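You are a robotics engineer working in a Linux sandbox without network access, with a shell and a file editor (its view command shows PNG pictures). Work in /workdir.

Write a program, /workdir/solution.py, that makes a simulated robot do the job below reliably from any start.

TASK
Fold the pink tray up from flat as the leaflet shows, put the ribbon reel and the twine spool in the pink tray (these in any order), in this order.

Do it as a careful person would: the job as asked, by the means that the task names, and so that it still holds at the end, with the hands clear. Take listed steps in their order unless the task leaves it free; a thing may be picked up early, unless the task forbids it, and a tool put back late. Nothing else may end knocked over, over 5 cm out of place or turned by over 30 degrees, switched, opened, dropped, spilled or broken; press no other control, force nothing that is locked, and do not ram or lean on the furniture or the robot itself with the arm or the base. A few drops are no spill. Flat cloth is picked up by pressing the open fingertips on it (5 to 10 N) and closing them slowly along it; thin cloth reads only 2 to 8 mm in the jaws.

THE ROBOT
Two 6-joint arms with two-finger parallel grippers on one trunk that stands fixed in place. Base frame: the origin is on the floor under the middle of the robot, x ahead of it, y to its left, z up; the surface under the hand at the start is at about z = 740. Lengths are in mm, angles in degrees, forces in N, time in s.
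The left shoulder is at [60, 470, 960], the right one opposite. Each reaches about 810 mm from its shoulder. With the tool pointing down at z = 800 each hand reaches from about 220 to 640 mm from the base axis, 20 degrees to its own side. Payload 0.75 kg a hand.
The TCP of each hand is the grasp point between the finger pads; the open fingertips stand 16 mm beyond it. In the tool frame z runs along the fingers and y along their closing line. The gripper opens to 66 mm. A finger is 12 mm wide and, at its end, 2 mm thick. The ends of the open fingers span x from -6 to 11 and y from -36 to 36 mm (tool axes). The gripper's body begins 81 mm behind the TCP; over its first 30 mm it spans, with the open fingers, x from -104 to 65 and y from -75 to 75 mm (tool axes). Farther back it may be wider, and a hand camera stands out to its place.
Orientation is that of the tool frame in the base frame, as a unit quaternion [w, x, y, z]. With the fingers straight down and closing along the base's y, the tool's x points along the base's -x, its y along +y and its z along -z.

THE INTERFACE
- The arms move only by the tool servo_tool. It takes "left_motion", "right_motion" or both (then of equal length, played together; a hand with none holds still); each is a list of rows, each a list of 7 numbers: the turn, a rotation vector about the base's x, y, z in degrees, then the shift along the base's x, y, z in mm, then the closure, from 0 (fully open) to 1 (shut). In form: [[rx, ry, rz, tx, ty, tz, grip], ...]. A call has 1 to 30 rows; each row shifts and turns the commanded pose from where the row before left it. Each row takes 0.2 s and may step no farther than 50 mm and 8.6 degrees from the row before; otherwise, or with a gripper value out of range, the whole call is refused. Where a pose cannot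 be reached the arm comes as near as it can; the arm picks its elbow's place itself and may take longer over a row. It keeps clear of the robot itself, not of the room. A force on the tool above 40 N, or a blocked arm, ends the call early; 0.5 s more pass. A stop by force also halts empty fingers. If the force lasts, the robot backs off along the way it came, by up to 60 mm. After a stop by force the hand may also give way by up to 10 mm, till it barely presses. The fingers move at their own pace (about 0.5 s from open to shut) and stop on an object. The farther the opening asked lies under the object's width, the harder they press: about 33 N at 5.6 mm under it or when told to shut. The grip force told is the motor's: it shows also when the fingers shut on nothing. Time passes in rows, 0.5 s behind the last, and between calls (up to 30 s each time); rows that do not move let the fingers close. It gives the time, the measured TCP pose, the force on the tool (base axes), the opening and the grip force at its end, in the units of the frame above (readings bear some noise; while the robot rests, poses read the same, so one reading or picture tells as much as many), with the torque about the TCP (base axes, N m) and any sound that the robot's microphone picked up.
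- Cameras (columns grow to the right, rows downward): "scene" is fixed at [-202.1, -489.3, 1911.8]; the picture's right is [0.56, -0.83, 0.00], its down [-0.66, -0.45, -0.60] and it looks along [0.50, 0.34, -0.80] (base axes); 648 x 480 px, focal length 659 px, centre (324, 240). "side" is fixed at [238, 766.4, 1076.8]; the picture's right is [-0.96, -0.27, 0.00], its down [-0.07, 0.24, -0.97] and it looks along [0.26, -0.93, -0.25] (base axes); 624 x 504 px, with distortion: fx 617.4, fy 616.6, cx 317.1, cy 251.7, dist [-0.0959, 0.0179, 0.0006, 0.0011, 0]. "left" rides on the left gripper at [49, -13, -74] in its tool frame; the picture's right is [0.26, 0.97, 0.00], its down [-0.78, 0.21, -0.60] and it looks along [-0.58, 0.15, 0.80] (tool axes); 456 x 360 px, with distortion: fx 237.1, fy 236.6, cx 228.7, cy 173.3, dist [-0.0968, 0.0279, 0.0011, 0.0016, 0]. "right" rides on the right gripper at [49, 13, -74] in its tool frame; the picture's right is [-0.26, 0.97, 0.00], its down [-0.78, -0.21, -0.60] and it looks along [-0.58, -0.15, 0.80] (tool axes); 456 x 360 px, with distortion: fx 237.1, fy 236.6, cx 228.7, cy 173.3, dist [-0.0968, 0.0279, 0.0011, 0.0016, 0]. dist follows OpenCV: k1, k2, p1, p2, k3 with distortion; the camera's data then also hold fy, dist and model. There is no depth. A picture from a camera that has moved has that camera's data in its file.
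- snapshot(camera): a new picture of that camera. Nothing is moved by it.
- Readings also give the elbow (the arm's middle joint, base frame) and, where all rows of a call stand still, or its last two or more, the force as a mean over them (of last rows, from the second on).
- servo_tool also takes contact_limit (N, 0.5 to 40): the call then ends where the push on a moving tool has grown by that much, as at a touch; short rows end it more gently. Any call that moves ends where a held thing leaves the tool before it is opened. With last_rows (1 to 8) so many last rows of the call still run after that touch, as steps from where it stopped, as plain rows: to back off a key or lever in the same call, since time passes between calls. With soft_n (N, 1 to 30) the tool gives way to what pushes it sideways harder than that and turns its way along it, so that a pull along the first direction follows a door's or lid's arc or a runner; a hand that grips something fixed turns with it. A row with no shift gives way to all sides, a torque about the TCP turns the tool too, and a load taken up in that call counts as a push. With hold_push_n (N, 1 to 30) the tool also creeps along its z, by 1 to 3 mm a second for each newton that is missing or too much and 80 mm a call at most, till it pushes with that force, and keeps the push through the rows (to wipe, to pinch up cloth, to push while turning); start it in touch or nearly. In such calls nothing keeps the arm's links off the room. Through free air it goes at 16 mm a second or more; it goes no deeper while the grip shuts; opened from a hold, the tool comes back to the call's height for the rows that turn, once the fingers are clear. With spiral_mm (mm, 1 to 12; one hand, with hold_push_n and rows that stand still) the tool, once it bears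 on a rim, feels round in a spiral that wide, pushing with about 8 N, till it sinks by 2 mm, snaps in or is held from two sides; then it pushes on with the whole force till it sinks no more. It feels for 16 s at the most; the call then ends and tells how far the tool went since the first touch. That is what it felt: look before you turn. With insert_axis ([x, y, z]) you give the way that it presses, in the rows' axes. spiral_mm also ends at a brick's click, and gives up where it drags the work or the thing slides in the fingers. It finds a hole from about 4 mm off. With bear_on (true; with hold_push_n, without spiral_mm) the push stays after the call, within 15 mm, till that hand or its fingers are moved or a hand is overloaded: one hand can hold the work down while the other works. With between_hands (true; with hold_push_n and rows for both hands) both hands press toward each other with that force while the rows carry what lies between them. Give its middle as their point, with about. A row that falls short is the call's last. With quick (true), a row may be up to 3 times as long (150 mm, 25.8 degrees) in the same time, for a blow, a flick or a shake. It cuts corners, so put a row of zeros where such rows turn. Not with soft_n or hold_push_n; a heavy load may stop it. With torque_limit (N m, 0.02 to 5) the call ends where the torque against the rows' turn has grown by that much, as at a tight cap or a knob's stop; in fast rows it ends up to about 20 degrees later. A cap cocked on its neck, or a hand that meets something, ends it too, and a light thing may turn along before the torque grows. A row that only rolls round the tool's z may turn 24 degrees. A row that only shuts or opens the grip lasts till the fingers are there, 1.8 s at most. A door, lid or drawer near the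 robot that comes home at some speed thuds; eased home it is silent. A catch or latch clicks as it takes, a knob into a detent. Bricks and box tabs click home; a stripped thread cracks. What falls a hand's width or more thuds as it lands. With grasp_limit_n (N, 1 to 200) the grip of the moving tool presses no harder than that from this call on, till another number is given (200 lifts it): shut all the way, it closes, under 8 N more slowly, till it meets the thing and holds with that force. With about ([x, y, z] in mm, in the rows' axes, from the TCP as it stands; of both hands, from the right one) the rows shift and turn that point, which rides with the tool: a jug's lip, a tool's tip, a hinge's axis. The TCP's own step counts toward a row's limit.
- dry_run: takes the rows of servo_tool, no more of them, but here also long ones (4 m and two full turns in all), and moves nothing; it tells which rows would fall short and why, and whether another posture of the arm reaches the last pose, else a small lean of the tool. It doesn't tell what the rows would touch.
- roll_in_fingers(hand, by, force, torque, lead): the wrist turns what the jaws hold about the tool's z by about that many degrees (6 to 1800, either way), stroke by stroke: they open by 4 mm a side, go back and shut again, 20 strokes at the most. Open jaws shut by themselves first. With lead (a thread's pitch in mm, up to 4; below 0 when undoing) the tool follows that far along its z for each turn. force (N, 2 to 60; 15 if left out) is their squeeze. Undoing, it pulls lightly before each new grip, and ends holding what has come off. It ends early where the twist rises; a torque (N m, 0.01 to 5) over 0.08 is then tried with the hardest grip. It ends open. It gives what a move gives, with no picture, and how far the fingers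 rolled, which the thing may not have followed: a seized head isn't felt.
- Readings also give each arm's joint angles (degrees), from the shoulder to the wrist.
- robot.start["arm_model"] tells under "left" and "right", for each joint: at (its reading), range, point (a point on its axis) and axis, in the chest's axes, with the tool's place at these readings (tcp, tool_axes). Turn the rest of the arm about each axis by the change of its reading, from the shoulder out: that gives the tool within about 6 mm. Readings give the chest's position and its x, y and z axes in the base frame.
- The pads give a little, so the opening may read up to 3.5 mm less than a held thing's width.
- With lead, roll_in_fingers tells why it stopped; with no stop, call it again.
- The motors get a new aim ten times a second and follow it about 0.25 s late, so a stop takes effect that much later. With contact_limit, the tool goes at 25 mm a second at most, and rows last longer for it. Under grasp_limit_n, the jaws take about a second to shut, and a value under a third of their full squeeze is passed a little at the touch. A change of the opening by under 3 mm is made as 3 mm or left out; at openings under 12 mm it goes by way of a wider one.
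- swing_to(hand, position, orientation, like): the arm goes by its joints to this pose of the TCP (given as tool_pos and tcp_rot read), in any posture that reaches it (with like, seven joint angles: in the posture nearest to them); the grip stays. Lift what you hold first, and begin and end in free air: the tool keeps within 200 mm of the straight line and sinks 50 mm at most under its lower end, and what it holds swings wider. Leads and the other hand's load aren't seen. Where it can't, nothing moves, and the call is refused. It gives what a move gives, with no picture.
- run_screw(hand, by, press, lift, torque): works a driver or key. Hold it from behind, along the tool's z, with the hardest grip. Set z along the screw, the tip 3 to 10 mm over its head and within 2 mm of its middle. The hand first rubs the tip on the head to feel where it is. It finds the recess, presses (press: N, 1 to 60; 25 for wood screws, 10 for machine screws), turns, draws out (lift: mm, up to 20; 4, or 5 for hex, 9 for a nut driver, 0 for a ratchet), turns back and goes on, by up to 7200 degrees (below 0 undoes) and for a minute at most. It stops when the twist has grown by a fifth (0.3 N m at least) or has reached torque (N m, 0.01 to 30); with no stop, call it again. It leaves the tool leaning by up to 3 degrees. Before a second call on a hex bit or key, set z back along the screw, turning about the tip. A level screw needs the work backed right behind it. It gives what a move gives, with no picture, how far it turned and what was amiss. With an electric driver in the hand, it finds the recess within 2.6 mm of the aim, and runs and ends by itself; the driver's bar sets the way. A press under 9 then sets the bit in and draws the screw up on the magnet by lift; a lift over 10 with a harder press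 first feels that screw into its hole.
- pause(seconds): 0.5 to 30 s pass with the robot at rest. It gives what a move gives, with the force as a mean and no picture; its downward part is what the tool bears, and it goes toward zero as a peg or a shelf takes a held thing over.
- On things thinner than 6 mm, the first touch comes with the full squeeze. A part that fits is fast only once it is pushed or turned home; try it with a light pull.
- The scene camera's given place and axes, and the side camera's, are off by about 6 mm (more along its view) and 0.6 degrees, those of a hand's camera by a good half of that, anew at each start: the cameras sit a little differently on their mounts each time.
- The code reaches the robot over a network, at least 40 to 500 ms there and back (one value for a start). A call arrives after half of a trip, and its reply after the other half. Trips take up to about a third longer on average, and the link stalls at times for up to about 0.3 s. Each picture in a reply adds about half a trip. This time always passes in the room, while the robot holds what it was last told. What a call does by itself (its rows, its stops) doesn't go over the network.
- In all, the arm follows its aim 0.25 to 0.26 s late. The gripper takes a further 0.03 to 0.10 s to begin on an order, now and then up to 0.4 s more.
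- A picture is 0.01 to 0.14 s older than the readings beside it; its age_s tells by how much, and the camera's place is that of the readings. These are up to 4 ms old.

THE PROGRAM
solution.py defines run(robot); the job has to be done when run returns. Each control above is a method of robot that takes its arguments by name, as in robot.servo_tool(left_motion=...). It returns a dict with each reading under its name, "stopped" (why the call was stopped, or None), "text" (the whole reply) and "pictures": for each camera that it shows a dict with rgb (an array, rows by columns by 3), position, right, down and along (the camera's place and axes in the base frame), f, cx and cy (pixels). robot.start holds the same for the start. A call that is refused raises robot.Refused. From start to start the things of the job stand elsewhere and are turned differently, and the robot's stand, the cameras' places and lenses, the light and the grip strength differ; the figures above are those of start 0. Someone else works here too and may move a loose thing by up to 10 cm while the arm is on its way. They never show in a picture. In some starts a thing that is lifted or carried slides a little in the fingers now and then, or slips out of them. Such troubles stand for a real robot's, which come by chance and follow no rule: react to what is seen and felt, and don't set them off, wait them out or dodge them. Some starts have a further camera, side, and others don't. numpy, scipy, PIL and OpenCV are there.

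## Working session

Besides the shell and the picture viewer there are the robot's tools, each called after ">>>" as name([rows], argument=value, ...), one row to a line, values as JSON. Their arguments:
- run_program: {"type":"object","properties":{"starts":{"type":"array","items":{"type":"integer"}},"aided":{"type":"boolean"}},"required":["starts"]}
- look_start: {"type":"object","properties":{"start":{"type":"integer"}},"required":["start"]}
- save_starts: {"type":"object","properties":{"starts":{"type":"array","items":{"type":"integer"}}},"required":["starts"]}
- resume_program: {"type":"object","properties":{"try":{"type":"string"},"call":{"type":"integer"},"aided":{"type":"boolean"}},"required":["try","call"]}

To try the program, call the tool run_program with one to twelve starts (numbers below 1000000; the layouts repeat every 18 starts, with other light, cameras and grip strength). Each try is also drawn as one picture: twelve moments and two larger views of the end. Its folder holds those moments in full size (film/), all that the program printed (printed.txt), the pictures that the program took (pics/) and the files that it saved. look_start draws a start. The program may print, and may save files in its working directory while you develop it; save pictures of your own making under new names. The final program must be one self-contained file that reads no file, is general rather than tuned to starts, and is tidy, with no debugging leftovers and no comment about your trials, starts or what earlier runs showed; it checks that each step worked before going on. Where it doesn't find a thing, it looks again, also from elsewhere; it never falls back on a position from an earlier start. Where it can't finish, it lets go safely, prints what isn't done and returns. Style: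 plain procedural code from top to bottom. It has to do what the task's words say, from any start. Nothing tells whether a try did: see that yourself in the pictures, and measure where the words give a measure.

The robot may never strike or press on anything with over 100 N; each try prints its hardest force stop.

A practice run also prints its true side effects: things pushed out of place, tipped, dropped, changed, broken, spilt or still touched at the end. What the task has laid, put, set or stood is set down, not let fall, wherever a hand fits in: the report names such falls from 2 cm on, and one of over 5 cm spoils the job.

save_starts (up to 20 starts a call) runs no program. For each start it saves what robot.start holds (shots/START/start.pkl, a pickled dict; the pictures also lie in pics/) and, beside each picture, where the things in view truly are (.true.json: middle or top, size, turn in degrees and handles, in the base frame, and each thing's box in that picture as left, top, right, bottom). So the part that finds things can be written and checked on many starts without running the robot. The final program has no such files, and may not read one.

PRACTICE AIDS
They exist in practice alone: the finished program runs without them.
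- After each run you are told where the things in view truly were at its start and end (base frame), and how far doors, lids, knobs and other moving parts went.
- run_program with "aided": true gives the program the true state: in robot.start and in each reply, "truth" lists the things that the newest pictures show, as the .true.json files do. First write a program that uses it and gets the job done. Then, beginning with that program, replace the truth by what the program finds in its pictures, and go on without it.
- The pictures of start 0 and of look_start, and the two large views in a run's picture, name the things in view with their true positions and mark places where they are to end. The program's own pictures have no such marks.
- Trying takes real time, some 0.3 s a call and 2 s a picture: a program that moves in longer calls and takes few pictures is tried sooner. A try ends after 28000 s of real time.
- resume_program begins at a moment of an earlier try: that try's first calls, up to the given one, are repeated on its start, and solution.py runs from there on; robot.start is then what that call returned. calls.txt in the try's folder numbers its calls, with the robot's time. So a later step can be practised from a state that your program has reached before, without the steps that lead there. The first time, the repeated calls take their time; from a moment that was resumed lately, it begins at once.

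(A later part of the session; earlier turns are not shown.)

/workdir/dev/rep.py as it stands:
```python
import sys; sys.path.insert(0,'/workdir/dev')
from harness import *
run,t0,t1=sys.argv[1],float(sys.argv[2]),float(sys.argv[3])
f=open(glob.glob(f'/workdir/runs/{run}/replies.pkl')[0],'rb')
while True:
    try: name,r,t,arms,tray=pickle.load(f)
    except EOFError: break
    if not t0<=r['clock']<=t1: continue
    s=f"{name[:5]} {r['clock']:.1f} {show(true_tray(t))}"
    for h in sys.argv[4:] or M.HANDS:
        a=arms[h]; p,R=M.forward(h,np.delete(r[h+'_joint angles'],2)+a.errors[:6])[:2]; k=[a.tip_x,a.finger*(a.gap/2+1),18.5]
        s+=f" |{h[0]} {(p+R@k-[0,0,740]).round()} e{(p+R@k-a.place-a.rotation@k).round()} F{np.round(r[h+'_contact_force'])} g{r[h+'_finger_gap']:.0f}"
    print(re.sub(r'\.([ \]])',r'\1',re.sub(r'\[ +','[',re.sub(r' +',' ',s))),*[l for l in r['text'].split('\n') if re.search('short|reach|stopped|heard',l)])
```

>>> resume_program(try="051_start4", call=289, aided=true)

```text
start 4: the program ran to its end; ended at 1081 s after 194 calls; force stops 0; side effects: none; picture: runs/053_start4/film.png
truly, at the start (base frame, mm): pink tray middle [318.0, -91.0, 741.0], turned -68.0 degrees; ribbon reel middle [405.0, 260.0, 750.0], turned -64.0 degrees; pink tray inside top [322.0, -90.0, 743.0], turned -68.0 degrees; twine spool middle [386.0, -366.0, 755.0], turned 95.0 degrees; pink tray left back ear middle [355.0, 69.0, 741.0], turned to 0.0 degrees (shut 90.0, open 0.0); pink tray left outer wall middle [267.0, 36.0, 741.0], turned to 0.0 degrees (shut 90.0, open 0.0); pink tray left wall top middle [255.0, 66.0, 741.0], turned to 0.0 degrees (shut 90.0, open 0.0); pink tray back wall middle [407.0, -56.0, 741.0],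 turned to 0.0 degrees (shut 90.0, open 0.0); pink tray left inner wall middle [243.0, 96.0, 741.0], turned to 0.0 degrees (shut 90.0, open 0.0); pink tray left front ear middle [180.0, -2.0, 741.0], turned to 0.0 degrees (shut 90.0, open 0.0); pink tray right wall top middle [381.0, -249.0, 741.0], turned to 0.0 degrees (shut 90.0, open 0.0); pink tray right inner wall middle [393.0, -279.0, 741.0], turned to 0.0 degrees (shut 90.0, open 0.0); pink tray right outer wall middle [369.0, -219.0, 741.0], turned to 0.0 degrees (shut 90.0, open 0.0); pink tray front wall middle [229.0, -127.0, 741.0], turned to 0.0 degrees (shut 90.0, open 0.0); pink tray right front ear middle [281.0, -252.0, 741.0], turned to 0.0 degrees (shut 90.0, open 0.0); pink tray right back ear middle [456.0, -181.0, 741.0], turned to 0.0 degrees (shut 90.0, open 0.0)
truly, at the end (base frame, mm): pink tray middle [349.0, -14.0, 741.0], turned -89.0 degrees; ribbon reel middle [405.0, 260.0, 750.0], turned -64.0 degrees; pink tray inside top [353.0, -14.0, 743.0], turned -89.0 degrees; twine spool middle [386.0, -366.0, 755.0], turned 95.0 degrees; pink tray right inner wall middle [351.0, -215.0, 742.0], turned to -0.1 degrees (shut 90.0, open 0.0); pink tray left wall top middle [348.0, 131.0, 790.0], turned to 34.1 degrees (shut 90.0, open 0.0); pink tray right wall top middle [351.0, -183.0, 742.0], turned to 0.1 degrees (shut 90.0, open 0.0); pink tray left inner wall middle [348.0, 105.0, 804.0], turned to 72.7 degrees (shut 90.0, open 0.0); pink tray right back ear middle [386.0, -119.0, 768.0], turned to 87.8 degrees (shut 90.0, open 0.0); pink tray right outer wall middle [351.0, -151.0, 742.0], turned to 0.1 degrees (shut 90.0, open 0.0); pink tray left outer wall middle [348.0, 113.0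, 764.0], turned to 51.2 degrees (shut 90.0, open 0.0); pink tray right front ear middle [314.0, -120.0, 768.0], turned to 87.6 degrees (shut 90.0, open 0.0); pink tray left back ear middle [384.0, 92.0, 768.0], turned to 89.5 degrees (shut 90.0, open 0.0); pink tray left front ear middle [312.0, 91.0, 768.0], turned to 89.5 degrees (shut 90.0, open 0.0); foam sticker f middle [490.0, -573.0, 754.0], turned -90.0 degrees; foam sticker p middle [568.0, -573.0, 754.0], turned -90.0 degrees
truly, parts that move: pink tray left back ear turns from 90 (shut) to 0 (open) degrees: 0 at the start, 0 to 90.8 on the way, 89.5 at the end; pink tray left outer wall turns from 90 (shut) to 0 (open) degrees: 0 at the start, 0 to 90.5 on the way, 51.2 at the end; pink tray left wall top turns from 90 (shut) to 0 (open) degrees: 0 at the start, 0 to 60.2 on the way, 34.1 at the end; pink tray back wall turns from 90 (shut) to 0 (open) degrees: 0 at the start, 0 to 92 on the way, 91.5 at the end; pink tray left inner wall turns from 90 (shut) to 0 (open) degrees: 0 at the start, 0 to 122.2 on the way, 72.7 at the end; pink tray left front ear turns from 90 (shut) to 0 (open) degrees: 0 at the start, 0 to 90.1 on the way, 89.5 at the end; pink tray right wall top turns from 90 (shut) to 0 (open) degrees: 0 at the start, 0 to 0.1 on the way, 0.1 at the end; pink tray right inner wall turns from 90 (shut) to 0 (open) degrees: 0 at the start, -0.1 to 0 on the way, -0.1 at the end
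69 68] e[0 -0 -0] F[1 -0 -4] g36
 look v11 t893 q1.08 x=353/348 y=-9/-14 yaw=1/1 oL=51/51 tL=53/34 iL=54/72 | efR=88 enR=88 efL=90 enL=90 wf=92 wn=92
Trying to fold the left end: an end did not lock
 trouble t893 x=348 y=-14 yaw=1 tL=34 iL=72 efR=88 enR=88 oL=51 efL=90 enL=90 wf=92 wn=92
 withdrawn t906 x=348 y=-14 yaw=1 tL=34 iL=72 efR=88 enR=88 oL=51 efL=90 enL=90 wf=92 wn=92
 look v12 t908 q1.07 x=352/348 y=-9/-14 yaw=1/1 oL=51/51 tL=52/34 iL=54/72 | efR=88 enR=88 efL=90 enL=90 wf=92 wn=92
 look v13 t915 q1.05 x=353/348 y=-10/-14 yaw=1/1 | tL=34 iL=72 efR=88 enR=88 oL=51 efL=90 enL=90 wf=92 wn=92
 look v14 t929 q1.08 x=352/349 y=-9/-14 yaw=1/1 wf=92/92 wn=92/92 | tL=34 iL=72 efR=88 enR=88 oL=51 efL=90 enL=90
 look v15 t932 q1.08 x=352/349 y=-8/-14 yaw=1/1 oL=52/51 tL=51/34 iL=53/72 | efR=88 enR=88 efL=90 enL=90 wf=92 wn=92
 latch_end t970 x=349 y=-14 yaw=1 tL=34 iL=73 efR=88 enR=88 oL=52 efL=90 enL=90 wf=92 wn=92 |l [-9 66 70] e[2 -3 1] F[0 1 -4] g36
 look v16 t981 q1.07 x=354/349 y=-11/-13 yaw=1/1 oL=49/51 tL=53/34 iL=55/72 | efR=88 enR=88 efL=90 enL=90 wf=92 wn=92
Trying to fold the left end: an end did not lock
 trouble t981 x=349 y=-13 yaw=1 tL=34 iL=72 efR=88 enR=88 oL=51 efL=90 enL=90 wf=92 wn=92
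 withdrawn t994 x=349 y=-13 yaw=1 tL=34 iL=72 efR=88 enR=88 oL=51 efL=90 enL=90 wf=92 wn=92
 look v17 t996 q1.07 x=352/349 y=-9/-13 yaw=1/1 oL=50/51 tL=53/34 iL=54/72 | efR=88 enR=88 efL=90 enL=90 wf=92 wn=92
 look v18 t1004 q1.04 x=354/349 y=-9/-13 yaw=1/1 | tL=34 iL=72 efR=88 enR=88 oL=51 efL=90 enL=90 wf=92 wn=92
 look v19 t1017 q1.07 x=353/349 y=-8/-13 yaw=1/1 wf=92/92 wn=91/92 | tL=34 iL=72 efR=88 enR=88 oL=51 efL=90 enL=90
 look v20 t1020 q1.07 x=352/349 y=-7/-13 yaw=1/1 oL=53/51 tL=52/34 iL=53/72 | efR=88 enR=88 efL=90 enL=90 wf=92 wn=92
 latch_end t1057 x=349 y=-14 yaw=1 tL=34 iL=74 efR=88 enR=88 oL=52 efL=90 enL=90 wf=92 wn=92 |l [-8 72 68] e[4 3 -1] F[1 1 -4] g36
 look v21 t1068 q1.07 x=353/349 y=-8/-14 yaw=1/1 oL=50/51 tL=53/34 iL=54/73 | efR=88 enR=88 efL=90 enL=90 wf=92 wn=92
Trying to fold the left end: an end did not lock
 trouble t1068 x=349 y=-14 yaw=1 tL=34 iL=73 efR=88 enR=88 oL=51 efL=90 enL=90 wf=92 wn=92
 withdrawn t1081 x=349 y=-14 yaw=1 tL=34 iL=73 efR=88 enR=88 oL=51 efL=90 enL=90 wf=92 wn=92
MARK fold_the_left_end t1081.1 real396
Not done: fold the left end; fold the right end; put the ribbon reel in the tray; put the twine spool in the tray
END t1081 x=349 y=-14 yaw=1 tL=34 iL=73 efR=88 enR=88 oL=51 efL=90 enL=90 wf=92 wn=92
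.
```

```bash
cd /workdir; head -12 runs/053_start4/printed.txt | cut -c1-150; t=$(grep -m1 latch_end runs/053_start4/printed.txt | awk '{print substr($2,2)}'); python3 dev/rep.py 053_start4 $((t-32)) $t left | sed 's/x=.*y=-1. //; s/e[fn]R=.. //g' | cut -c1-200; python3 dev/rep.py 050_start1 584 593 left | sed 's/x=.*y=-1. //; s/e[fn]R=.. //g'
```

```text
resumed 051_start4 withdrawn 5
 look v1 t706 q1.08 x=352/349 y=-8/-15 yaw=1/0 oL=52/51 tL=52/34 iL=53/70 | efR=88 enR=88 efL=90 enL=90 wf=83 wn=83
 look v2 t713 q1.05 x=353/349 y=-10/-15 yaw=0/0 | tL=34 iL=70 efR=88 enR=88 oL=51 efL=90 enL=90 wf=83 wn=83
 look v3 t727 q1.07 x=353/349 y=-7/-14 yaw=1/0 wf=83/83 wn=83/83 | tL=34 iL=70 efR=88 enR=88 oL=51 efL=90 enL=90
 look v4 t754 q1.08 x=354/349 y=-8/-14 yaw=1/0 wf=92/92 wn=92/92 | tL=34 iL=70 efR=88 enR=88 oL=51 efL=90 enL=90
 look v5 t756 q1.07 x=352/349 y=-7/-14 yaw=1/0 oL=54/51 tL=49/34 iL=52/70 | efR=88 enR=88 efL=90 enL=90 wf=92 wn=92
 latch_end t794 x=348 y=-14 tL=34 iL=72 efR=88 enR=88 oL=52 efL=90 enL=90 wf=92 wn=92 |l [-11 69 70] e[0 -0 1] F[-1 0 -4] g36
 look v6 t805 q1.07 x=353/348 y=-10/-14 yaw=1/0 oL=50/51 tL=53/34 iL=54/72 | efR=88 enR=88 efL=90 enL=90 wf=92 wn=92
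Trying to fold the left end: an end did not lock
 trouble t805 x=348 y=-14 tL=34 iL=72 efR=88 enR=88 oL=51 efL=90 enL=90 wf=92 wn=92
 withdrawn t819 x=348 y=-14 tL=34 iL=72 efR=88 enR=88 oL=51 efL=90 enL=90 wf=92 wn=92
 look v7 t820 q1.08 x=352/348 y=-11/-14 yaw=1/0 oL=51/51 tL=52/34 iL=54/72 | efR=88 enR=88 efL=90 enL=90 wf=92 wn=92
servo 768.0 tL=34 iL=70 oL=85 efL=90 enL=90 wf=92 wn=92 |l [342 40 61] e[3 3 -2] F[-5 8 2] g66
servo 770.4 tL=39 iL=84 oL=87 efL=90 enL=90 wf=92 wn=92 |l [342 58 42] e[3 -0 0] F[-5 8 3] g45
servo 771.9 tL=45 iL=98 oL=87 efL=90 enL=90 wf=92 wn=92 |l [342 66 29] e[3 -1 0] F[-3 10 3] g41
servo 773.6 tL=45 iL=104 oL=87 efL=90 enL=90 wf=92 wn=92 |l [342 74 29] e[3 -4 6] F[3 -6 -2] g37
servo 775.3 tL=50 iL=113 oL=89 efL=90 enL=90 wf=92 wn=91 |l [342 81 26] e[3 -4 6] F[5 -8 -2] g30
servo 776.5 tL=53 iL=121 oL=90 efL=90 enL=90 wf=92 wn=91 |l [339 87 23] e[0 -6 4] F[5 -12 -3] g23
servo 777.9 tL=57 iL=122 oL=90 efL=90 enL=90 wf=92 wn=92 |l [338 100 26] e[-0 -5 4] F[-1 2 0] g15
servo 779.8 tL=59 iL=120 oL=90 efL=90 enL=90 wf=92 wn=92 |l [338 100 27] e[-0 -5 4] F[0 -2 0] g16
servo 781.0 tL=60 iL=120 oL=90 efL=90 enL=90 wf=92 wn=92 |l [338 100 26] e[0 -4 7] F[-5 7 12] g16
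servo 782.4 tL=60 iL=120 oL=90 efL=90 enL=90 wf=92 wn=92 |l [338 100 26] e[0 -5 7] F[-0 -0 5] g16
servo 784.0 tL=60 iL=119 oL=90 efL=90 enL=90 wf=92 wn=92 |l [339 99 22] e[1 -5 8] F[-1 1 12] g17
servo 785.4 tL=60 iL=119 oL=90 efL=90 enL=90 wf=92 wn=92 |l [339 100 23] e[1 -5 8] F[-4 9 6] g17
servo 786.6 tL=60 iL=119 oL=90 efL=90 enL=90 wf=92 wn=92 |l [339 99 22] e[1 -5 11] F[-1 3 13] g18
servo 787.9 tL=60 iL=119 oL=90 efL=90 enL=90 wf=92 wn=92 |l [340 101 21] e[2 -4 10] F[-1 -0 10] g17
servo 789.1 tL=60 iL=119 oL=90 efL=90 enL=90 wf=92 wn=92 |l [340 100 20] e[2 -4 14] F[-6 8 20] g18
servo 790.5 tL=60 iL=119 oL=90 efL=90 enL=90 wf=92 wn=92 |l [340 101 20] e[2 -4 14] F[-4 8 14] g18
servo 791.7 tL=60 iL=119 oL=90 efL=90 enL=90 wf=92 wn=92 |l [340 100 19] e[2 -4 17] F[-11 17 24] g18
servo 793.1 tL=53 iL=115 oL=90 efL=90 enL=90 wf=92 wn=92 |l [339 99 8] e[1 -6 5] F[-2 2 2] g36
servo 584.0 iL=54 tL=89 efL=89 enL=89 oL=88 wf=85 wn=85 |l [340 68 33] e[4 -5 9] F[3 -5 0] g36
servo 584.9 iL=61 tL=98 efL=90 enL=90 oL=90 wf=86 wn=86 |l [339 76 28] e[3 -5 8] F[4 -10 2] g27
servo 586.5 iL=73 tL=90 efL=90 enL=90 oL=89 wf=86 wn=86 |l [339 80 30] e[3 -9 11] F[1 -2 1] g24
servo 587.7 iL=111 tL=69 efL=90 enL=90 oL=90 wf=86 wn=86 |l [337 95 34] e[2 -5 12] F[-5 8 9] g14
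servo 588.9 iL=109 tL=71 efL=90 enL=90 oL=90 wf=86 wn=86 |l [337 96 34] e[2 -4 11] F[-3 7 7] g14
servo 590.3 iL=100 tL=80 efL=90 enL=90 oL=90 wf=86 wn=86 |l [338 95 28] e[3 -4 10] F[-1 1 12] g16 heard: click, click
servo 591.5 iL=100 tL=80 efL=90 enL=90 oL=90 wf=88 wn=88 |l [334 98 21] e[-1 -2 2] F[0 -2 -0] g36
servo 592.7 iL=100 tL=80 efL=90 enL=90 oL=90 wf=88 wn=88 |l [337 58 84] e[0 0 1] F[1 -1 -3] g36
```

>>> run_program(starts=[1,2,4,8], aided=true)

```text
start 1: the program ran to its end; ended at 1038 s after 518 calls; force stops 0; side effects: none; picture: runs/054_start1/film.png
truly, at the start (base frame, mm): pink tray middle [480.0, -112.0, 741.0], turned -97.0 degrees; ribbon reel middle [473.0, 233.0, 750.0], turned -115.0 degrees; pink tray inside top [484.0, -112.0, 743.0], turned -97.0 degrees; twine spool middle [505.0, -408.0, 755.0], turned 74.0 degrees; pink tray left front ear middle [403.0, 33.0, 741.0], turned to 0.0 degrees (shut 90.0, open 0.0); pink tray left wall top middle [501.0, 57.0, 741.0], turned to 0.0 degrees (shut 90.0, open 0.0); pink tray left inner wall middle [505.0, 88.0, 741.0], turned to 0.0 degrees (shut 90.0, open 0.0); pink tray left outer wall middle [497.0, 25.0, 741.0], turned to 0.0 degrees (shut 90.0, open 0.0); pink tray front wall middle [385.0, -100.0, 741.0], turned to 0.0 degrees (shut 90.0, open 0.0); pink tray right front ear middle [370.0, -234.0, 741.0], turned to 0.0 degrees (shut 90.0, open 0.0); pink tray right inner wall middle [456.0, -312.0, 741.0], turned to 0.0 degrees (shut 90.0, open 0.0); pink tray right wall top middle [459.0, -280.0, 741.0], turned to 0.0 degrees (shut 90.0, open 0.0); pink tray right outer wall middle [463.0, -248.0, 741.0], turned to 0.0 degrees (shut 90.0, open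 0.0); pink tray right back ear middle [557.0, -257.0, 741.0], turned to 0.0 degrees (shut 90.0, open 0.0); pink tray left back ear middle [591.0, 10.0, 741.0], turned to 0.0 degrees (shut 90.0, open 0.0); pink tray back wall middle [575.0, -124.0, 741.0], turned to 0.0 degrees (shut 90.0, open 0.0)
truly, at the end (base frame, mm): pink tray middle [351.0, -12.0, 741.0], turned -90.0 degrees; ribbon reel middle [352.0, 28.0, 753.0], turned -115.0 degrees; pink tray inside top [355.0, -13.0, 743.0], turned -90.0 degrees; twine spool middle [353.0, -56.0, 758.0], turned 74.0 degrees; pink tray right wall top middle [350.0, -118.0, 800.0], turned to 90.0 degrees (shut 90.0, open 0.0); pink tray right outer wall middle [350.0, -121.0, 771.0], turned to 89.5 degrees (shut 90.0, open 0.0); pink tray right back ear middle [387.0, -118.0, 769.0], turned to 89.6 degrees (shut 90.0, open 0.0); pink tray left wall top middle [351.0, 93.0, 799.0], turned to 90.6 degrees (shut 90.0, open 0.0); pink tray right inner wall middle [350.0, -114.0, 771.0], turned to 89.3 degrees (shut 90.0, open 0.0); pink tray right front ear middle [313.0, -117.0, 769.0], turned to 89.6 degrees (shut 90.0, open 0.0); pink tray left outer wall middle [351.0, 96.0, 771.0], turned to 89.5 degrees (shut 90.0, open 0.0); pink tray left back ear middle [388.0, 92.0, 769.0], turned to 89.6 degrees (shut 90.0, open 0.0); pink tray left inner wall middle [351.0, 89.0, 771.0], turned to 88.7 degrees (shut 90.0, open 0.0); pink tray left front ear middle [315.0, 93.0, 769.0], turned to 89.6 degrees (shut 90.0, open 0.0); foam sticker f middle [590.0, -573.0, 754.0], turned -90.0 degrees; pink tray back wall middle [417.0, -13.0, 771.0], turned to 90.4 degrees (shut 90.0, open 0.0)
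truly, parts that move: pink tray left front ear turns from 90 (shut) to 0 (open) degrees: 0 at the start, -43.8 to 151.1 on the way, 89.6 at the end; pink tray left wall top turns from 90 (shut) to 0 (open) degrees: 0 at the start, -0.2 to 99.7 on the way, 90.6 at the end; pink tray left inner wall turns from 90 (shut) to 0 (open) degrees: 0 at the start, 0 to 111.3 on the way, 88.7 at the end; pink tray left outer wall turns from 90 (shut) to 0 (open) degrees: 0 at the start, 0 to 90.5 on the way, 89.5 at the end; pink tray front wall turns from 90 (shut) to 0 (open) degrees: 0 at the start, 0 to 150.6 on the way, 90.1 at the end; pink tray right front ear turns from 90 (shut) to 0 (open) degrees: 0 at the start, -43.8 to 147.1 on the way, 89.6 at the end; pink tray right inner wall turns from 90 (shut) to 0 (open) degrees: 0 at the start, 0 to 110.9 on the way, 89.3 at the end; pink tray right wall top turns from 90 (shut) to 0 (open) degrees: 0 at the start, -0.3 to 99.8 on the way, 90 at the end
 iL=89 oL=90 wn=90 enR=90 iR=108 tR=70 oR=90 efR=90 efL=90 wf=90
 look v69 t899 q1.05 x=352/351 y=-12/-13 yaw=0/0 oR=90/90 tR=58/70 iR=58/108 | enL=90 tL=91 iL=89 oL=90 wn=90 enR=90 efR=90 efL=90 wf=90
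 look v70 t904 q1.05 x=351/351 y=-12/-13 yaw=0/0 | enL=90 tL=91 iL=89 oL=90 wn=90 enR=90 iR=108 tR=70 oR=90 efR=90 efL=90 wf=90
 look v71 t914 q1.06 x=351/351 y=-13/-14 yaw=0/0 wf=91/90 wn=90/90 | enL=90 tL=91 iL=89 oL=90 enR=90 iR=108 tR=70 oR=90 efR=90 efL=90
 look v72 t917 q1.07 x=352/351 y=-13/-14 yaw=0/0 oR=90/90 tR=59/70 iR=58/108 | enL=90 tL=91 iL=89 oL=90 wn=90 enR=90 efR=90 efL=90 wf=90
  heard click, click
 latch_end t940 x=351 y=-12 enL=90 tL=91 iL=89 oL=90 wn=90 enR=90 iR=99 tR=80 oR=90 efR=90 efL=90 wf=90 |r [-10 68 86] e[1 -1 1] F[-0 1 -5] g36
 look v73 t949 q1.05 x=351/351 y=-11/-12 yaw=-0/0 oR=90/90 tR=90/80 iR=90/99 | enL=90 tL=91 iL=89 oL=90 wn=90 enR=90 efR=90 efL=90 wf=90
 press_end t960 x=351 y=-12 enL=90 tL=91 iL=89 oL=90 wn=90 enR=90 iR=89 tR=90 oR=90 efR=90 efL=90 wf=90 |r [1 103 110] e[1 -0 -1] F[-0 0 -5] g0
MARK fold_the_right_end t962.5 real1124
 look v74 t966 q1.06 x=350/351 y=-11/-12 yaw=0/0 | enL=90 tL=91 iL=89 oL=90 wn=90 enR=90 iR=89 tR=90 oR=90 efR=90 efL=90 wf=90
 spot v75 t970 ribbo None ([473.0, 233.0, 750.0], 0)
 spot v76 t972 ribbo None ([473.0, 233.0, 750.0], 0)
 spot v77 t974 ribbo [469. 235.] ([473.0, 233.0, 750.0], 0)
 spot v78 t980 ribbo [470. 236.] ([473.0, 233.0, 750.0], 0)
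 spot v79 t981 ribbo [469. 236.] ([473.0, 233.0, 750.0], 0)
 took t985 x=351 y=-12 enL=90 tL=91 iL=89 oL=90 wn=90 enR=90 iR=89 tR=90 oR=90 efR=90 efL=90 wf=90 |l [120 248 4] e[0 2 1] F[-3 1 0] g51
 spot v80 t1000 ribbo [350.  30.] ([352.0, 28.0, 753.0], 0)
MARK put_the_ribbon_reel_in_the_tray t1003.1 real1155
 look v81 t1005 q1.03 x=352/351 y=-12/-12 yaw=-0/0 | enL=90 tL=91 iL=89 oL=90 wn=90 enR=90 iR=89 tR=90 oR=90 efR=90 efL=90 wf=90
 spot v82 t1008 twine [ 505. -404.] ([505.0, -408.0, 755.0], 0)
 spot v83 t1013 twine [ 506. -405.] ([505.0, -408.0, 755.0], 0)
 spot v84 t1014 twine [ 506. -405.] ([505.0, -408.0, 755.0], 0)
 took t1018 x=351 y=-12 enL=90 tL=91 iL=89 oL=90 wn=90 enR=90 iR=89 tR=90 oR=90 efR=90 efL=90 wf=90 |r [155 392 3] e[1 -1 0] F[1 -1 0] g39
 spot v85 t1035 twine [354. -55.] ([353.0, -56.0, 758.0], 0)
MARK put_the_twine_spool_in_the_tray t1037.9 real1182
The tray is folded, and the ribbon reel and the twine spool stand in it.
END t1038 x=351 y=-12 enL=90 tL=91 iL=89 oL=90 wn=90 enR=90 iR=89 tR=90 oR=90 efR=90 efL=90 wf=90
.

start 2: the program ran to its end; ended at 1000 s after 405 calls; force stops 1, the hardest at 40 N; side effects: none; picture: runs/054_start2/film.png
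truly, at the start (base frame, mm): pink tray middle [357.0, 17.0, 741.0], turned 66.0 degrees; ribbon reel middle [393.0, 383.0, 750.0], turned -88.0 degrees; pink tray inside top [354.0, 18.0, 743.0], turned 66.0 degrees; twine spool middle [383.0, -289.0, 755.0], turned 73.0 degrees; pink tray left front ear middle [389.0, -145.0, 741.0], turned to 0.0 degrees (shut 90.0, open 0.0); pink tray left outer wall middle [301.0, -109.0, 741.0], turned to 0.0 degrees (shut 90.0, open 0.0); pink tray left wall top middle [288.0, -139.0, 741.0], turned to 0.0 degrees (shut 90.0, open 0.0); pink tray front wall middle [445.0, -22.0, 741.0], turned to 0.0 degrees (shut 90.0, open 0.0); pink tray left inner wall middle [275.0, -168.0, 741.0], turned to 0.0 degrees (shut 90.0, open 0.0); pink tray left back ear middle [216.0, -68.0, 741.0], turned to 0.0 degrees (shut 90.0, open 0.0); pink tray back wall middle [270.0, 56.0, 741.0], turned to 0.0 degrees (shut 90.0, open 0.0); pink tray right back ear middle [326.0, 178.0, 741.0], turned to 0.0 degrees (shut 90.0, open 0.0); pink tray right inner wall middle [440.0, 201.0, 741.0], turned to 0.0 degrees (shut 90.0, open 0.0); pink tray right wall top middle [427.0, 172.0, 741.0], turned to 0.0 degrees (shut 90.0, open 0.0); pink tray right outer wall middle [413.0, 142.0, 741.0], turned to 0.0 degrees (shut 90.0, open 0.0); pink tray right front ear middle [498.0, 101.0, 741.0], turned to 0.0 degrees (shut 90.0, open 0.0)
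truly, at the end (base frame, mm): pink tray middle [333.0, -16.0, 741.0], turned 93.0 degrees; ribbon reel middle [393.0, 383.0, 750.0], turned -88.0 degrees; pink tray inside top [329.0, -17.0, 743.0], turned 93.0 degrees; twine spool middle [383.0, -289.0, 755.0], turned 73.0 degrees; pink tray left inner wall middle [343.0, -218.0, 742.0], turned to 0.0 degrees (shut 90.0, open 0.0); foam sticker f middle [490.0, -473.0, 754.0], turned -90.0 degrees; pink tray right wall top middle [326.0, 127.0, 791.0], turned to 44.1 degrees (shut 90.0, open 0.0); pink tray left wall top middle [342.0, -186.0, 742.0], turned to 0.2 degrees (shut 90.0, open 0.0); pink tray right inner wall middle [328.0, 99.0, 800.0], turned to 71.6 degrees (shut 90.0, open 0.0); pink tray left front ear middle [375.0, -120.0, 769.0], turned to 88.4 degrees (shut 90.0, open 0.0); pink tray left outer wall middle [340.0, -154.0, 742.0], turned to 0.3 degrees (shut 90.0, open 0.0); pink tray left back ear middle [302.0, -124.0, 769.0], turned to 87.2 degrees (shut 90.0, open 0.0); foam sticker p middle [568.0, -473.0, 754.0], turned -90.0 degrees; red foam heart middle [487.0, -539.0, 754.0], turned -90.0 degrees; pink tray right outer wall middle [327.0, 110.0, 765.0], turned to 52.0 degrees (shut 90.0, open 0.0); pink tray right front ear middle [364.0, 90.0, 769.0], turned to 89.5 degrees (shut 90.0, open 0.0)
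truly, parts that move: pink tray left front ear turns from 90 (shut) to 0 (open) degrees: 0 at the start, -61.8 to 148.8 on the way, 88.4 at the end; pink tray left outer wall turns from 90 (shut) to 0 (open) degrees: 0 at the start, 0 to 12.3 on the way, 0.3 at the end; pink tray left wall top turns from 90 (shut) to 0 (open) degrees: 0 at the start, 0 to 0.2 on the way, 0.2 at the end; pink tray front wall turns from 90 (shut) to 0 (open) degrees: 0 at the start, 0 to 155.8 on the way, 91.1 at the end; pink tray left inner wall turns from 90 (shut) to 0 (open) degrees: 0 at the start, 0 to 0 on the way, 0 at the end; pink tray left back ear turns from 90 (shut) to 0 (open) degrees: 0 at the start, -64.2 to 146.8 on the way, 87.2 at the end; pink tray back wall turns from 90 (shut) to 0 (open) degrees: 0 at the start, 0 to 156.5 on the way, 91.3 at the end; pink tray right back ear turns from 90 (shut) to 0 (open) degrees: 0 at the start, -64.2 to 150.9 on the way, 89.5 at the end
e left end: the end flap resists
 trouble t812 x=347 y=-11 yaw=-1 efR=89 wf=91 enR=87 wn=91 enL=98 iL=61 tL=59 oL=77 efL=91
 withdrawn t824 x=341 y=-18 yaw=-1 efR=89 wf=91 enR=87 wn=91 enL=89 iL=40 tL=49 oL=50 efL=89
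 look v57 t828 q1.07 x=343/341 y=-15/-18 yaw=-1/-1 oL=49/50 tL=41/49 iL=49/40 | efR=89 wf=91 enR=87 wn=91 enL=89 efL=89
 look v58 t836 q1.07 x=345/341 y=-15/-18 yaw=-1/-1 | efR=89 wf=91 enR=87 wn=91 enL=89 iL=40 tL=49 oL=50 efL=89
 look v59 t850 q1.08 x=343/341 y=-14/-17 yaw=-1/-1 wf=90/91 wn=91/91 | efR=89 enR=87 enL=89 iL=40 tL=49 oL=50 efL=89
 look v60 t853 q1.05 x=343/341 y=-15/-17 yaw=-1/-1 oL=48/50 tL=43/49 iL=48/40 | efR=89 wf=91 enR=87 wn=91 enL=89 efL=89
 latch_end t894 x=338 y=-16 yaw=1 efR=88 oR=12 wf=91 enR=87 wn=91 enL=90 iL=121 tL=14 oL=86 efL=89 |l [-13 74 50] e[-2 5 -18] F[4 -2 -19] g43
  STOP stopped in row 5 (right hand): the force on the tool passed its limit at 40 N (the readings are from after the
Trying to fold the left end: stopped in row 5 (right hand): the force on the tool passed its limit at 40 N (the readings are from after the stop); the commanded pose is now the measured one
 trouble t896 x=334 y=-16 yaw=3 efR=88 wf=91 enR=87 wn=91 enL=89 iL=72 tL=33 oL=50 efL=89
 withdrawn t908 x=334 y=-16 yaw=3 efR=88 wf=91 enR=87 wn=91 enL=89 iL=72 tL=33 oL=50 efL=89
 look v61 t910 q1.08 x=338/334 y=-4/-16 yaw=4/3 oL=55/50 tL=188/33 iL=-90/72 | efR=88 wf=91 enR=87 wn=91 enL=89 efL=89
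 look v62 t919 q1.05 x=336/334 y=-15/-16 yaw=3/3 | efR=88 wf=91 enR=87 wn=91 enL=89 iL=72 tL=33 oL=50 efL=89
 look v63 t933 q1.08 x=337/334 y=-4/-16 yaw=3/3 wf=95/91 wn=93/91 | efR=88 enR=87 enL=89 iL=72 tL=33 oL=50 efL=89
 look v64 t936 q1.04 x=335/334 y=-11/-16 yaw=3/3 oL=51/50 tL=51/33 iL=52/72 | efR=88 wf=91 enR=87 wn=91 enL=89 efL=89
 latch_end t975 x=333 y=-16 yaw=3 efR=88 wf=91 enR=87 wn=91 enL=90 iL=72 tL=44 oL=52 efL=90 |l [-11 69 69] e[1 -0 0] F[0 2 -4] g36
 look v65 t986 q1.08 x=336/333 y=-11/-16 yaw=3/3 oL=53/52 tL=57/44 iL=58/72 | efR=88 wf=91 enR=87 wn=91 enL=90 efL=90
Trying to fold the left end: an end did not lock
 trouble t986 x=333 y=-16 yaw=3 efR=88 wf=91 enR=87 wn=91 enL=90 iL=72 tL=44 oL=52 efL=90
 withdrawn t1000 x=333 y=-16 yaw=3 efR=88 wf=91 enR=87 wn=91 enL=90 iL=72 tL=44 oL=52 efL=90
MARK fold_the_left_end t999.5 real1131
Not done: fold the left end; fold the right end; put the ribbon reel in the tray; put the twine spool in the tray
END t1000 x=333 y=-16 yaw=3 efR=88 wf=91 enR=87 wn=91 enL=90 iL=72 tL=44 oL=52 efL=90
.

start 4: the program ran to its end; ended at 1028 s after 461 calls; force stops 0; side effects: none; picture: runs/054_start4/film.png
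truly, at the start (base frame, mm): pink tray middle [318.0, -91.0, 741.0], turned -68.0 degrees; ribbon reel middle [405.0, 260.0, 750.0], turned -64.0 degrees; pink tray inside top [322.0, -90.0, 743.0], turned -68.0 degrees; twine spool middle [386.0, -366.0, 755.0], turned 95.0 degrees; pink tray left back ear middle [355.0, 69.0, 741.0], turned to 0.0 degrees (shut 90.0, open 0.0); pink tray left outer wall middle [267.0, 36.0, 741.0], turned to 0.0 degrees (shut 90.0, open 0.0); pink tray left wall top middle [255.0, 66.0, 741.0], turned to 0.0 degrees (shut 90.0, open 0.0); pink tray back wall middle [407.0, -56.0, 741.0], turned to 0.0 degrees (shut 90.0, open 0.0); pink tray left inner wall middle [243.0, 96.0, 741.0], turned to 0.0 degrees (shut 90.0, open 0.0); pink tray left front ear middle [180.0, -2.0, 741.0], turned to 0.0 degrees (shut 90.0, open 0.0); pink tray right wall top middle [381.0, -249.0, 741.0], turned to 0.0 degrees (shut 90.0, open 0.0); pink tray right inner wall middle [393.0, -279.0, 741.0], turned to 0.0 degrees (shut 90.0, open 0.0); pink tray right outer wall middle [369.0, -219.0, 741.0], turned to 0.0 degrees (shut 90.0, open 0.0); pink tray front wall middle [229.0, -127.0, 741.0], turned to 0.0 degrees (shut 90.0, open 0.0); pink tray right front ear middle [281.0, -252.0, 741.0], turned to 0.0 degrees (shut 90.0, open 0.0); pink tray right back ear middle [456.0, -181.0, 741.0], turned to 0.0 degrees (shut 90.0, open 0.0)
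truly, at the end (base frame, mm): pink tray middle [348.0, -14.0, 741.0], turned -89.0 degrees; ribbon reel middle [348.0, 27.0, 753.0], turned -62.0 degrees; pink tray inside top [352.0, -14.0, 743.0], turned -89.0 degrees; twine spool middle [351.0, -56.0, 758.0], turned 97.0 degrees; pink tray right wall top middle [350.0, -119.0, 800.0], turned to 90.1 degrees (shut 90.0, open 0.0); pink tray right outer wall middle [350.0, -122.0, 771.0], turned to 89.5 degrees (shut 90.0, open 0.0); pink tray left wall top middle [346.0, 92.0, 800.0], turned to 89.7 degrees (shut 90.0, open 0.0); pink tray right back ear middle [387.0, -118.0, 769.0], turned to 89.6 degrees (shut 90.0, open 0.0); pink tray right inner wall middle [350.0, -115.0, 771.0], turned to 89.2 degrees (shut 90.0, open 0.0); pink tray right front ear middle [314.0, -119.0, 769.0], turned to 89.6 degrees (shut 90.0, open 0.0); pink tray left back ear middle [383.0, 92.0, 769.0], turned to 89.6 degrees (shut 90.0, open 0.0); pink tray left outer wall middle [346.0, 95.0, 771.0], turned to 89.5 degrees (shut 90.0, open 0.0); pink tray left inner wall middle [346.0, 88.0, 771.0], turned to 89.6 degrees (shut 90.0, open 0.0); pink tray left front ear middle [310.0, 91.0, 769.0], turned to 89.6 degrees (shut 90.0, open 0.0); foam sticker f middle [490.0, -573.0, 754.0], turned -90.0 degrees; foam sticker p middle [568.0, -573.0, 754.0], turned -90.0 degrees
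truly, parts that move: pink tray left back ear turns from 90 (shut) to 0 (open) degrees: 0 at the start, -51.7 to 151.8 on the way, 89.6 at the end; pink tray left outer wall turns from 90 (shut) to 0 (open) degrees: 0 at the start, 0 to 90.5 on the way, 89.5 at the end; pink tray left wall top turns from 90 (shut) to 0 (open) degrees: 0 at the start, -0.2 to 90.5 on the way, 89.7 at the end; pink tray back wall turns from 90 (shut) to 0 (open) degrees: 0 at the start, 0 to 152.8 on the way, 90.6 at the end; pink tray left inner wall turns from 90 (shut) to 0 (open) degrees: 0 at the start, 0 to 111.4 on the way, 89.6 at the end; pink tray left front ear turns from 90 (shut) to 0 (open) degrees: 0 at the start, -60.9 to 152.8 on the way, 89.6 at the end; pink tray right wall top turns from 90 (shut) to 0 (open) degrees: 0 at the start, -0.3 to 99.7 on the way, 90.1 at the end; pink tray right inner wall turns from 90 (shut) to 0 (open) degrees: 0 at the start, 0 to 106.3 on the way, 89.2 at the end
 e[-1 1 2] F[1 0 -5] g0
MARK fold_the_left_end t826.6 real940
 look v59 t831 q1.05 x=353/349 y=-12/-16 yaw=2/1 oR=2/0 tR=-6/0 iR=0/-0 | efL=90 oL=90 tL=90 wf=91 iL=90 enL=90 wn=91 enR=86 efR=88
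 look v60 t837 q1.06 x=354/349 y=-11/-16 yaw=2/1 | efL=90 oL=90 tL=90 wf=91 iL=90 enL=90 wn=91 enR=86 efR=88
 look v61 t849 q1.06 x=354/349 y=-12/-17 yaw=1/1 wf=91/91 wn=91/91 | efL=90 oL=90 tL=90 iL=90 enL=90 enR=86 efR=88
 look v62 t852 q1.05 x=353/349 y=-12/-17 yaw=2/1 oR=-0/0 tR=-1/0 iR=0/-0 | efL=90 oL=90 tL=90 wf=91 iL=90 enL=90 wn=91 enR=86 efR=88
 look v63 t878 q1.06 x=352/348 y=-10/-15 yaw=1/1 oR=9/8 tR=-6/-0 iR=5/-0 | efL=90 oL=90 tL=90 wf=91 iL=90 enL=90 wn=91 enR=86 efR=88
  heard click, click
 latch_end t922 x=348 y=-13 yaw=1 efL=90 oL=90 tL=90 wf=91 iL=90 enL=90 tR=80 iR=100 oR=90 wn=91 enR=90 efR=90 |r [-12 71 69] e[0 2 1] F[1 0 -4] g36
 look v64 t933 q1.05 x=353/348 y=-10/-14 yaw=2/1 oR=90/90 tR=90/80 iR=90/100 | efL=90 oL=90 tL=90 wf=91 iL=90 enL=90 wn=91 enR=90 efR=90
 press_end t944 x=348 y=-14 yaw=1 efL=90 oL=90 tL=90 wf=91 iL=90 enL=90 tR=90 iR=89 oR=90 wn=91 enR=90 efR=90 |r [1 102 112] e[1 -1 1] F[-0 -1 -4] g0
MARK fold_the_right_end t947.2 real1090
 look v65 t952 q1.06 x=353/348 y=-10/-14 yaw=2/1 | efL=90 oL=90 tL=90 wf=91 iL=90 enL=90 tR=90 iR=89 oR=90 wn=91 enR=90 efR=90
 spot v66 t955 ribbo [406. 265.] ([405.0, 260.0, 750.0], 0)
 spot v67 t960 ribbo [406. 266.] ([405.0, 260.0, 750.0], 0)
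 spot v68 t962 ribbo [407. 266.] ([405.0, 260.0, 750.0], 0)
 took t967 x=348 y=-14 yaw=1 efL=90 oL=90 tL=90 wf=91 iL=90 enL=90 tR=90 iR=89 oR=90 wn=91 enR=90 efR=90 |l [63 274 2] e[1 0 -1] F[2 -2 1] g51
 spot v69 t986 ribbo [352.  32.] ([348.0, 27.0, 753.0], 0)
MARK put_the_ribbon_reel_in_the_tray t988.8 real1121
 look v70 t992 q1.04 x=353/348 y=-9/-14 yaw=1/1 | efL=90 oL=90 tL=90 wf=91 iL=90 enL=90 tR=90 iR=89 oR=90 wn=91 enR=90 efR=90
 spot v71 t995 twine [ 393. -362.] ([386.0, -366.0, 755.0], 0)
 spot v72 t1000 twine [ 394. -362.] ([386.0, -366.0, 755.0], 0)
 spot v73 t1002 twine [ 393. -362.] ([386.0, -366.0, 755.0], 0)
 took t1008 x=348 y=-14 yaw=1 efL=90 oL=90 tL=90 wf=91 iL=90 enL=90 tR=90 iR=89 oR=90 wn=91 enR=90 efR=90 |r [32 354 2] e[0 0 -1] F[4 -2 -0] g39
 spot v74 t1025 twine [356. -51.] ([351.0, -56.0, 758.0], 0)
MARK put_the_twine_spool_in_the_tray t1028.2 real1150
The tray is folded, and the ribbon reel and the twine spool stand in it.
END t1028 x=348 y=-14 yaw=1 efL=90 oL=90 tL=90 wf=91 iL=90 enL=90 tR=90 iR=89 oR=90 wn=91 enR=90 efR=90
.

start 8: the program ran to its end; ended at 982 s after 443 calls; force stops 0; side effects: none; picture: runs/054_start8/film.png
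truly, at the start (base frame, mm): pink tray middle [429.0, -105.0, 741.0], turned -60.0 degrees; ribbon reel middle [548.0, 305.0, 750.0], turned -75.0 degrees; pink tray inside top [432.0, -103.0, 743.0], turned -60.0 degrees; twine spool middle [587.0, -405.0, 755.0], turned 121.0 degrees; pink tray left inner wall middle [329.0, 70.0, 741.0], turned to 0.0 degrees (shut 90.0, open 0.0); pink tray left wall top middle [344.0, 42.0, 741.0], turned to 0.0 degrees (shut 90.0, open 0.0); pink tray right front ear middle [414.0, -269.0, 741.0], turned to 0.0 degrees (shut 90.0, open 0.0); pink tray left outer wall middle [360.0, 14.0, 741.0], turned to 0.0 degrees (shut 90.0, open 0.0); pink tray left back ear middle [444.0, 58.0, 741.0], turned to 0.0 degrees (shut 90.0, open 0.0); pink tray front wall middle [346.0, -153.0, 741.0], turned to 0.0 degrees (shut 90.0, open 0.0); pink tray left front ear middle [280.0, -35.0, 741.0], turned to 0.0 degrees (shut 90.0, open 0.0); pink tray right outer wall middle [497.0, -225.0, 741.0], turned to 0.0 degrees (shut 90.0, open 0.0); pink tray right wall top middle [513.0, -253.0, 741.0], turned to 0.0 degrees (shut 90.0, open 0.0); pink tray right inner wall middle [529.0, -280.0, 741.0], turned to 0.0 degrees (shut 90.0, open 0.0); pink tray back wall middle [512.0, -58.0, 741.0], turned to 0.0 degrees (shut 90.0, open 0.0); pink tray right back ear middle [577.0, -175.0, 741.0], turned to 0.0 degrees (shut 90.0, open 0.0)
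truly, at the end (base frame, mm): pink tray middle [356.0, -17.0, 741.0], turned -91.0 degrees; ribbon reel middle [357.0, 23.0, 753.0], turned -75.0 degrees; pink tray inside top [360.0, -17.0, 743.0], turned -91.0 degrees; twine spool middle [357.0, -57.0, 758.0], turned 121.0 degrees; pink tray right wall top middle [354.0, -122.0, 799.0], turned to 90.5 degrees (shut 90.0, open 0.0); pink tray right outer wall middle [354.0, -125.0, 771.0], turned to 89.5 degrees (shut 90.0, open 0.0); pink tray right back ear middle [390.0, -123.0, 769.0], turned to 89.6 degrees (shut 90.0, open 0.0); pink tray left wall top middle [358.0, 88.0, 799.0], turned to 90.7 degrees (shut 90.0, open 0.0); pink tray right inner wall middle [354.0, -118.0, 771.0], turned to 88.8 degrees (shut 90.0, open 0.0); pink tray right front ear middle [317.0, -121.0, 769.0], turned to 89.6 degrees (shut 90.0, open 0.0); pink tray left outer wall middle [358.0, 92.0, 771.0], turned to 89.5 degrees (shut 90.0, open 0.0); pink tray left back ear middle [395.0, 88.0, 769.0], turned to 89.6 degrees (shut 90.0, open 0.0); pink tray left inner wall middle [358.0, 85.0, 771.0], turned to 88.6 degrees (shut 90.0, open 0.0); pink tray left front ear middle [322.0, 89.0, 769.0], turned to 89.6 degrees (shut 90.0, open 0.0); pink tray back wall middle [422.0, -18.0, 771.0], turned to 90.6 degrees (shut 90.0, open 0.0); pink tray front wall middle [290.0, -15.0, 771.0], turned to 90.6 degrees (shut 90.0, open 0.0)
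truly, parts that move: pink tray left inner wall turns from 90 (shut) to 0 (open) degrees: 0 at the start, 0 to 110.5 on the way, 88.6 at the end; pink tray left wall top turns from 90 (shut) to 0 (open) degrees: 0 at the start, -0.2 to 99.7 on the way, 90.7 at the end; pink tray right front ear turns from 90 (shut) to 0 (open) degrees: 0 at the start, -58.4 to 148.4 on the way, 89.6 at the end; pink tray left outer wall turns from 90 (shut) to 0 (open) degrees: 0 at the start, 0 to 90.5 on the way, 89.5 at the end; pink tray left back ear turns from 90 (shut) to 0 (open) degrees: 0 at the start, -47 to 152.8 on the way, 89.6 at the end; pink tray front wall turns from 90 (shut) to 0 (open) degrees: 0 at the start, 0 to 154.7 on the way, 90.6 at the end; pink tray left front ear turns from 90 (shut) to 0 (open) degrees: 0 at the start, -58.4 to 149.9 on the way, 89.6 at the end; pink tray right outer wall turns from 90 (shut) to 0 (open) degrees: 0 at the start, 0 to 90.5 on the way, 89.5 at the end
2 tR=57 iR=52 wf=91 efR=89
 withdrawn t830 x=356 y=-17 yaw=-1 iL=89 tL=91 enR=89 oL=90 efL=90 wn=91 enL=90 oR=52 tR=57 iR=52 wf=91 efR=89
 look v60 t831 q1.07 x=355/356 y=-12/-17 yaw=-0/-1 oR=50/52 tR=56/57 iR=55/52 | iL=89 tL=91 enR=89 oL=90 efL=90 wn=91 enL=90 wf=91 efR=89
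 look v61 t837 q1.07 x=354/356 y=-12/-17 yaw=-0/-1 | iL=89 tL=91 enR=89 oL=90 efL=90 wn=91 enL=90 oR=52 tR=57 iR=52 wf=91 efR=89
 look v62 t848 q1.06 x=356/356 y=-12/-18 yaw=-0/-1 wf=91/91 wn=91/91 | iL=89 tL=91 enR=89 oL=90 efL=90 enL=90 oR=52 tR=57 iR=52 efR=89
 look v63 t851 q1.08 x=355/356 y=-13/-18 yaw=-0/-1 oR=51/52 tR=54/57 iR=55/52 | iL=89 tL=91 enR=89 oL=90 efL=90 wn=91 enL=90 wf=91 efR=89
  heard click, click
 latch_end t877 x=356 y=-16 yaw=-1 iL=89 tL=91 enR=90 oL=90 efL=90 wn=91 enL=90 oR=90 tR=81 iR=98 wf=91 efR=90 |r [-11 69 85] e[0 0 1] F[1 0 -5] g36
 look v64 t887 q1.06 x=355/356 y=-12/-16 yaw=-1/-1 oR=89/90 tR=90/81 iR=90/98 | iL=89 tL=91 enR=90 oL=90 efL=90 wn=91 enL=90 wf=91 efR=90
 press_end t898 x=356 y=-17 yaw=-1 iL=89 tL=91 enR=90 oL=90 efL=90 wn=91 enL=90 oR=90 tR=90 iR=89 wf=91 efR=90 |r [0 102 111] e[0 -1 -0] F[-1 0 -4] g0
MARK fold_the_right_end t901.5 real1044
 look v65 t906 q1.07 x=356/356 y=-12/-17 yaw=-1/-1 | iL=89 tL=91 enR=90 oL=90 efL=90 wn=91 enL=90 oR=90 tR=90 iR=89 wf=91 efR=90
 spot v66 t909 ribbo [545. 312.] ([548.0, 305.0, 750.0], 0)
 spot v67 t914 ribbo [542. 312.] ([548.0, 305.0, 750.0], 0)
 spot v68 t916 ribbo [543. 312.] ([548.0, 305.0, 750.0], 0)
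 took t921 x=356 y=-17 yaw=-1 iL=89 tL=91 enR=90 oL=90 efL=90 wn=91 enL=90 oR=90 tR=90 iR=89 wf=91 efR=90 |l [184 327 3] e[0 1 0] F[-3 2 -0] g51
 spot v69 t939 ribbo [356.  28.] ([357.0, 23.0, 753.0], 0)
MARK put_the_ribbon_reel_in_the_tray t941.5 real1074
 look v70 t944 q1.05 x=355/356 y=-12/-17 yaw=-1/-1 | iL=89 tL=91 enR=90 oL=90 efL=90 wn=91 enL=90 oR=90 tR=90 iR=89 wf=91 efR=90
 spot v71 t948 twine [ 590. -399.] ([587.0, -405.0, 755.0], 0)
 spot v72 t953 twine [ 590. -398.] ([587.0, -405.0, 755.0], 0)
 spot v73 t955 twine [ 590. -398.] ([587.0, -405.0, 755.0], 0)
 took t960 x=356 y=-17 yaw=-1 iL=89 tL=91 enR=90 oL=90 efL=90 wn=91 enL=90 oR=90 tR=90 iR=89 wf=91 efR=90 |r [239 384 2] e[-1 1 -1] F[-1 1 0] g39
 spot v74 t978 twine [356. -53.] ([357.0, -57.0, 758.0], 0)
MARK put_the_twine_spool_in_the_tray t981.4 real1104
The tray is folded, and the ribbon reel and the twine spool stand in it.
END t981 x=356 y=-17 yaw=-1 iL=89 tL=91 enR=90 oL=90 efL=90 wn=91 enL=90 oR=90 tR=90 iR=89 wf=91 efR=90
.
```

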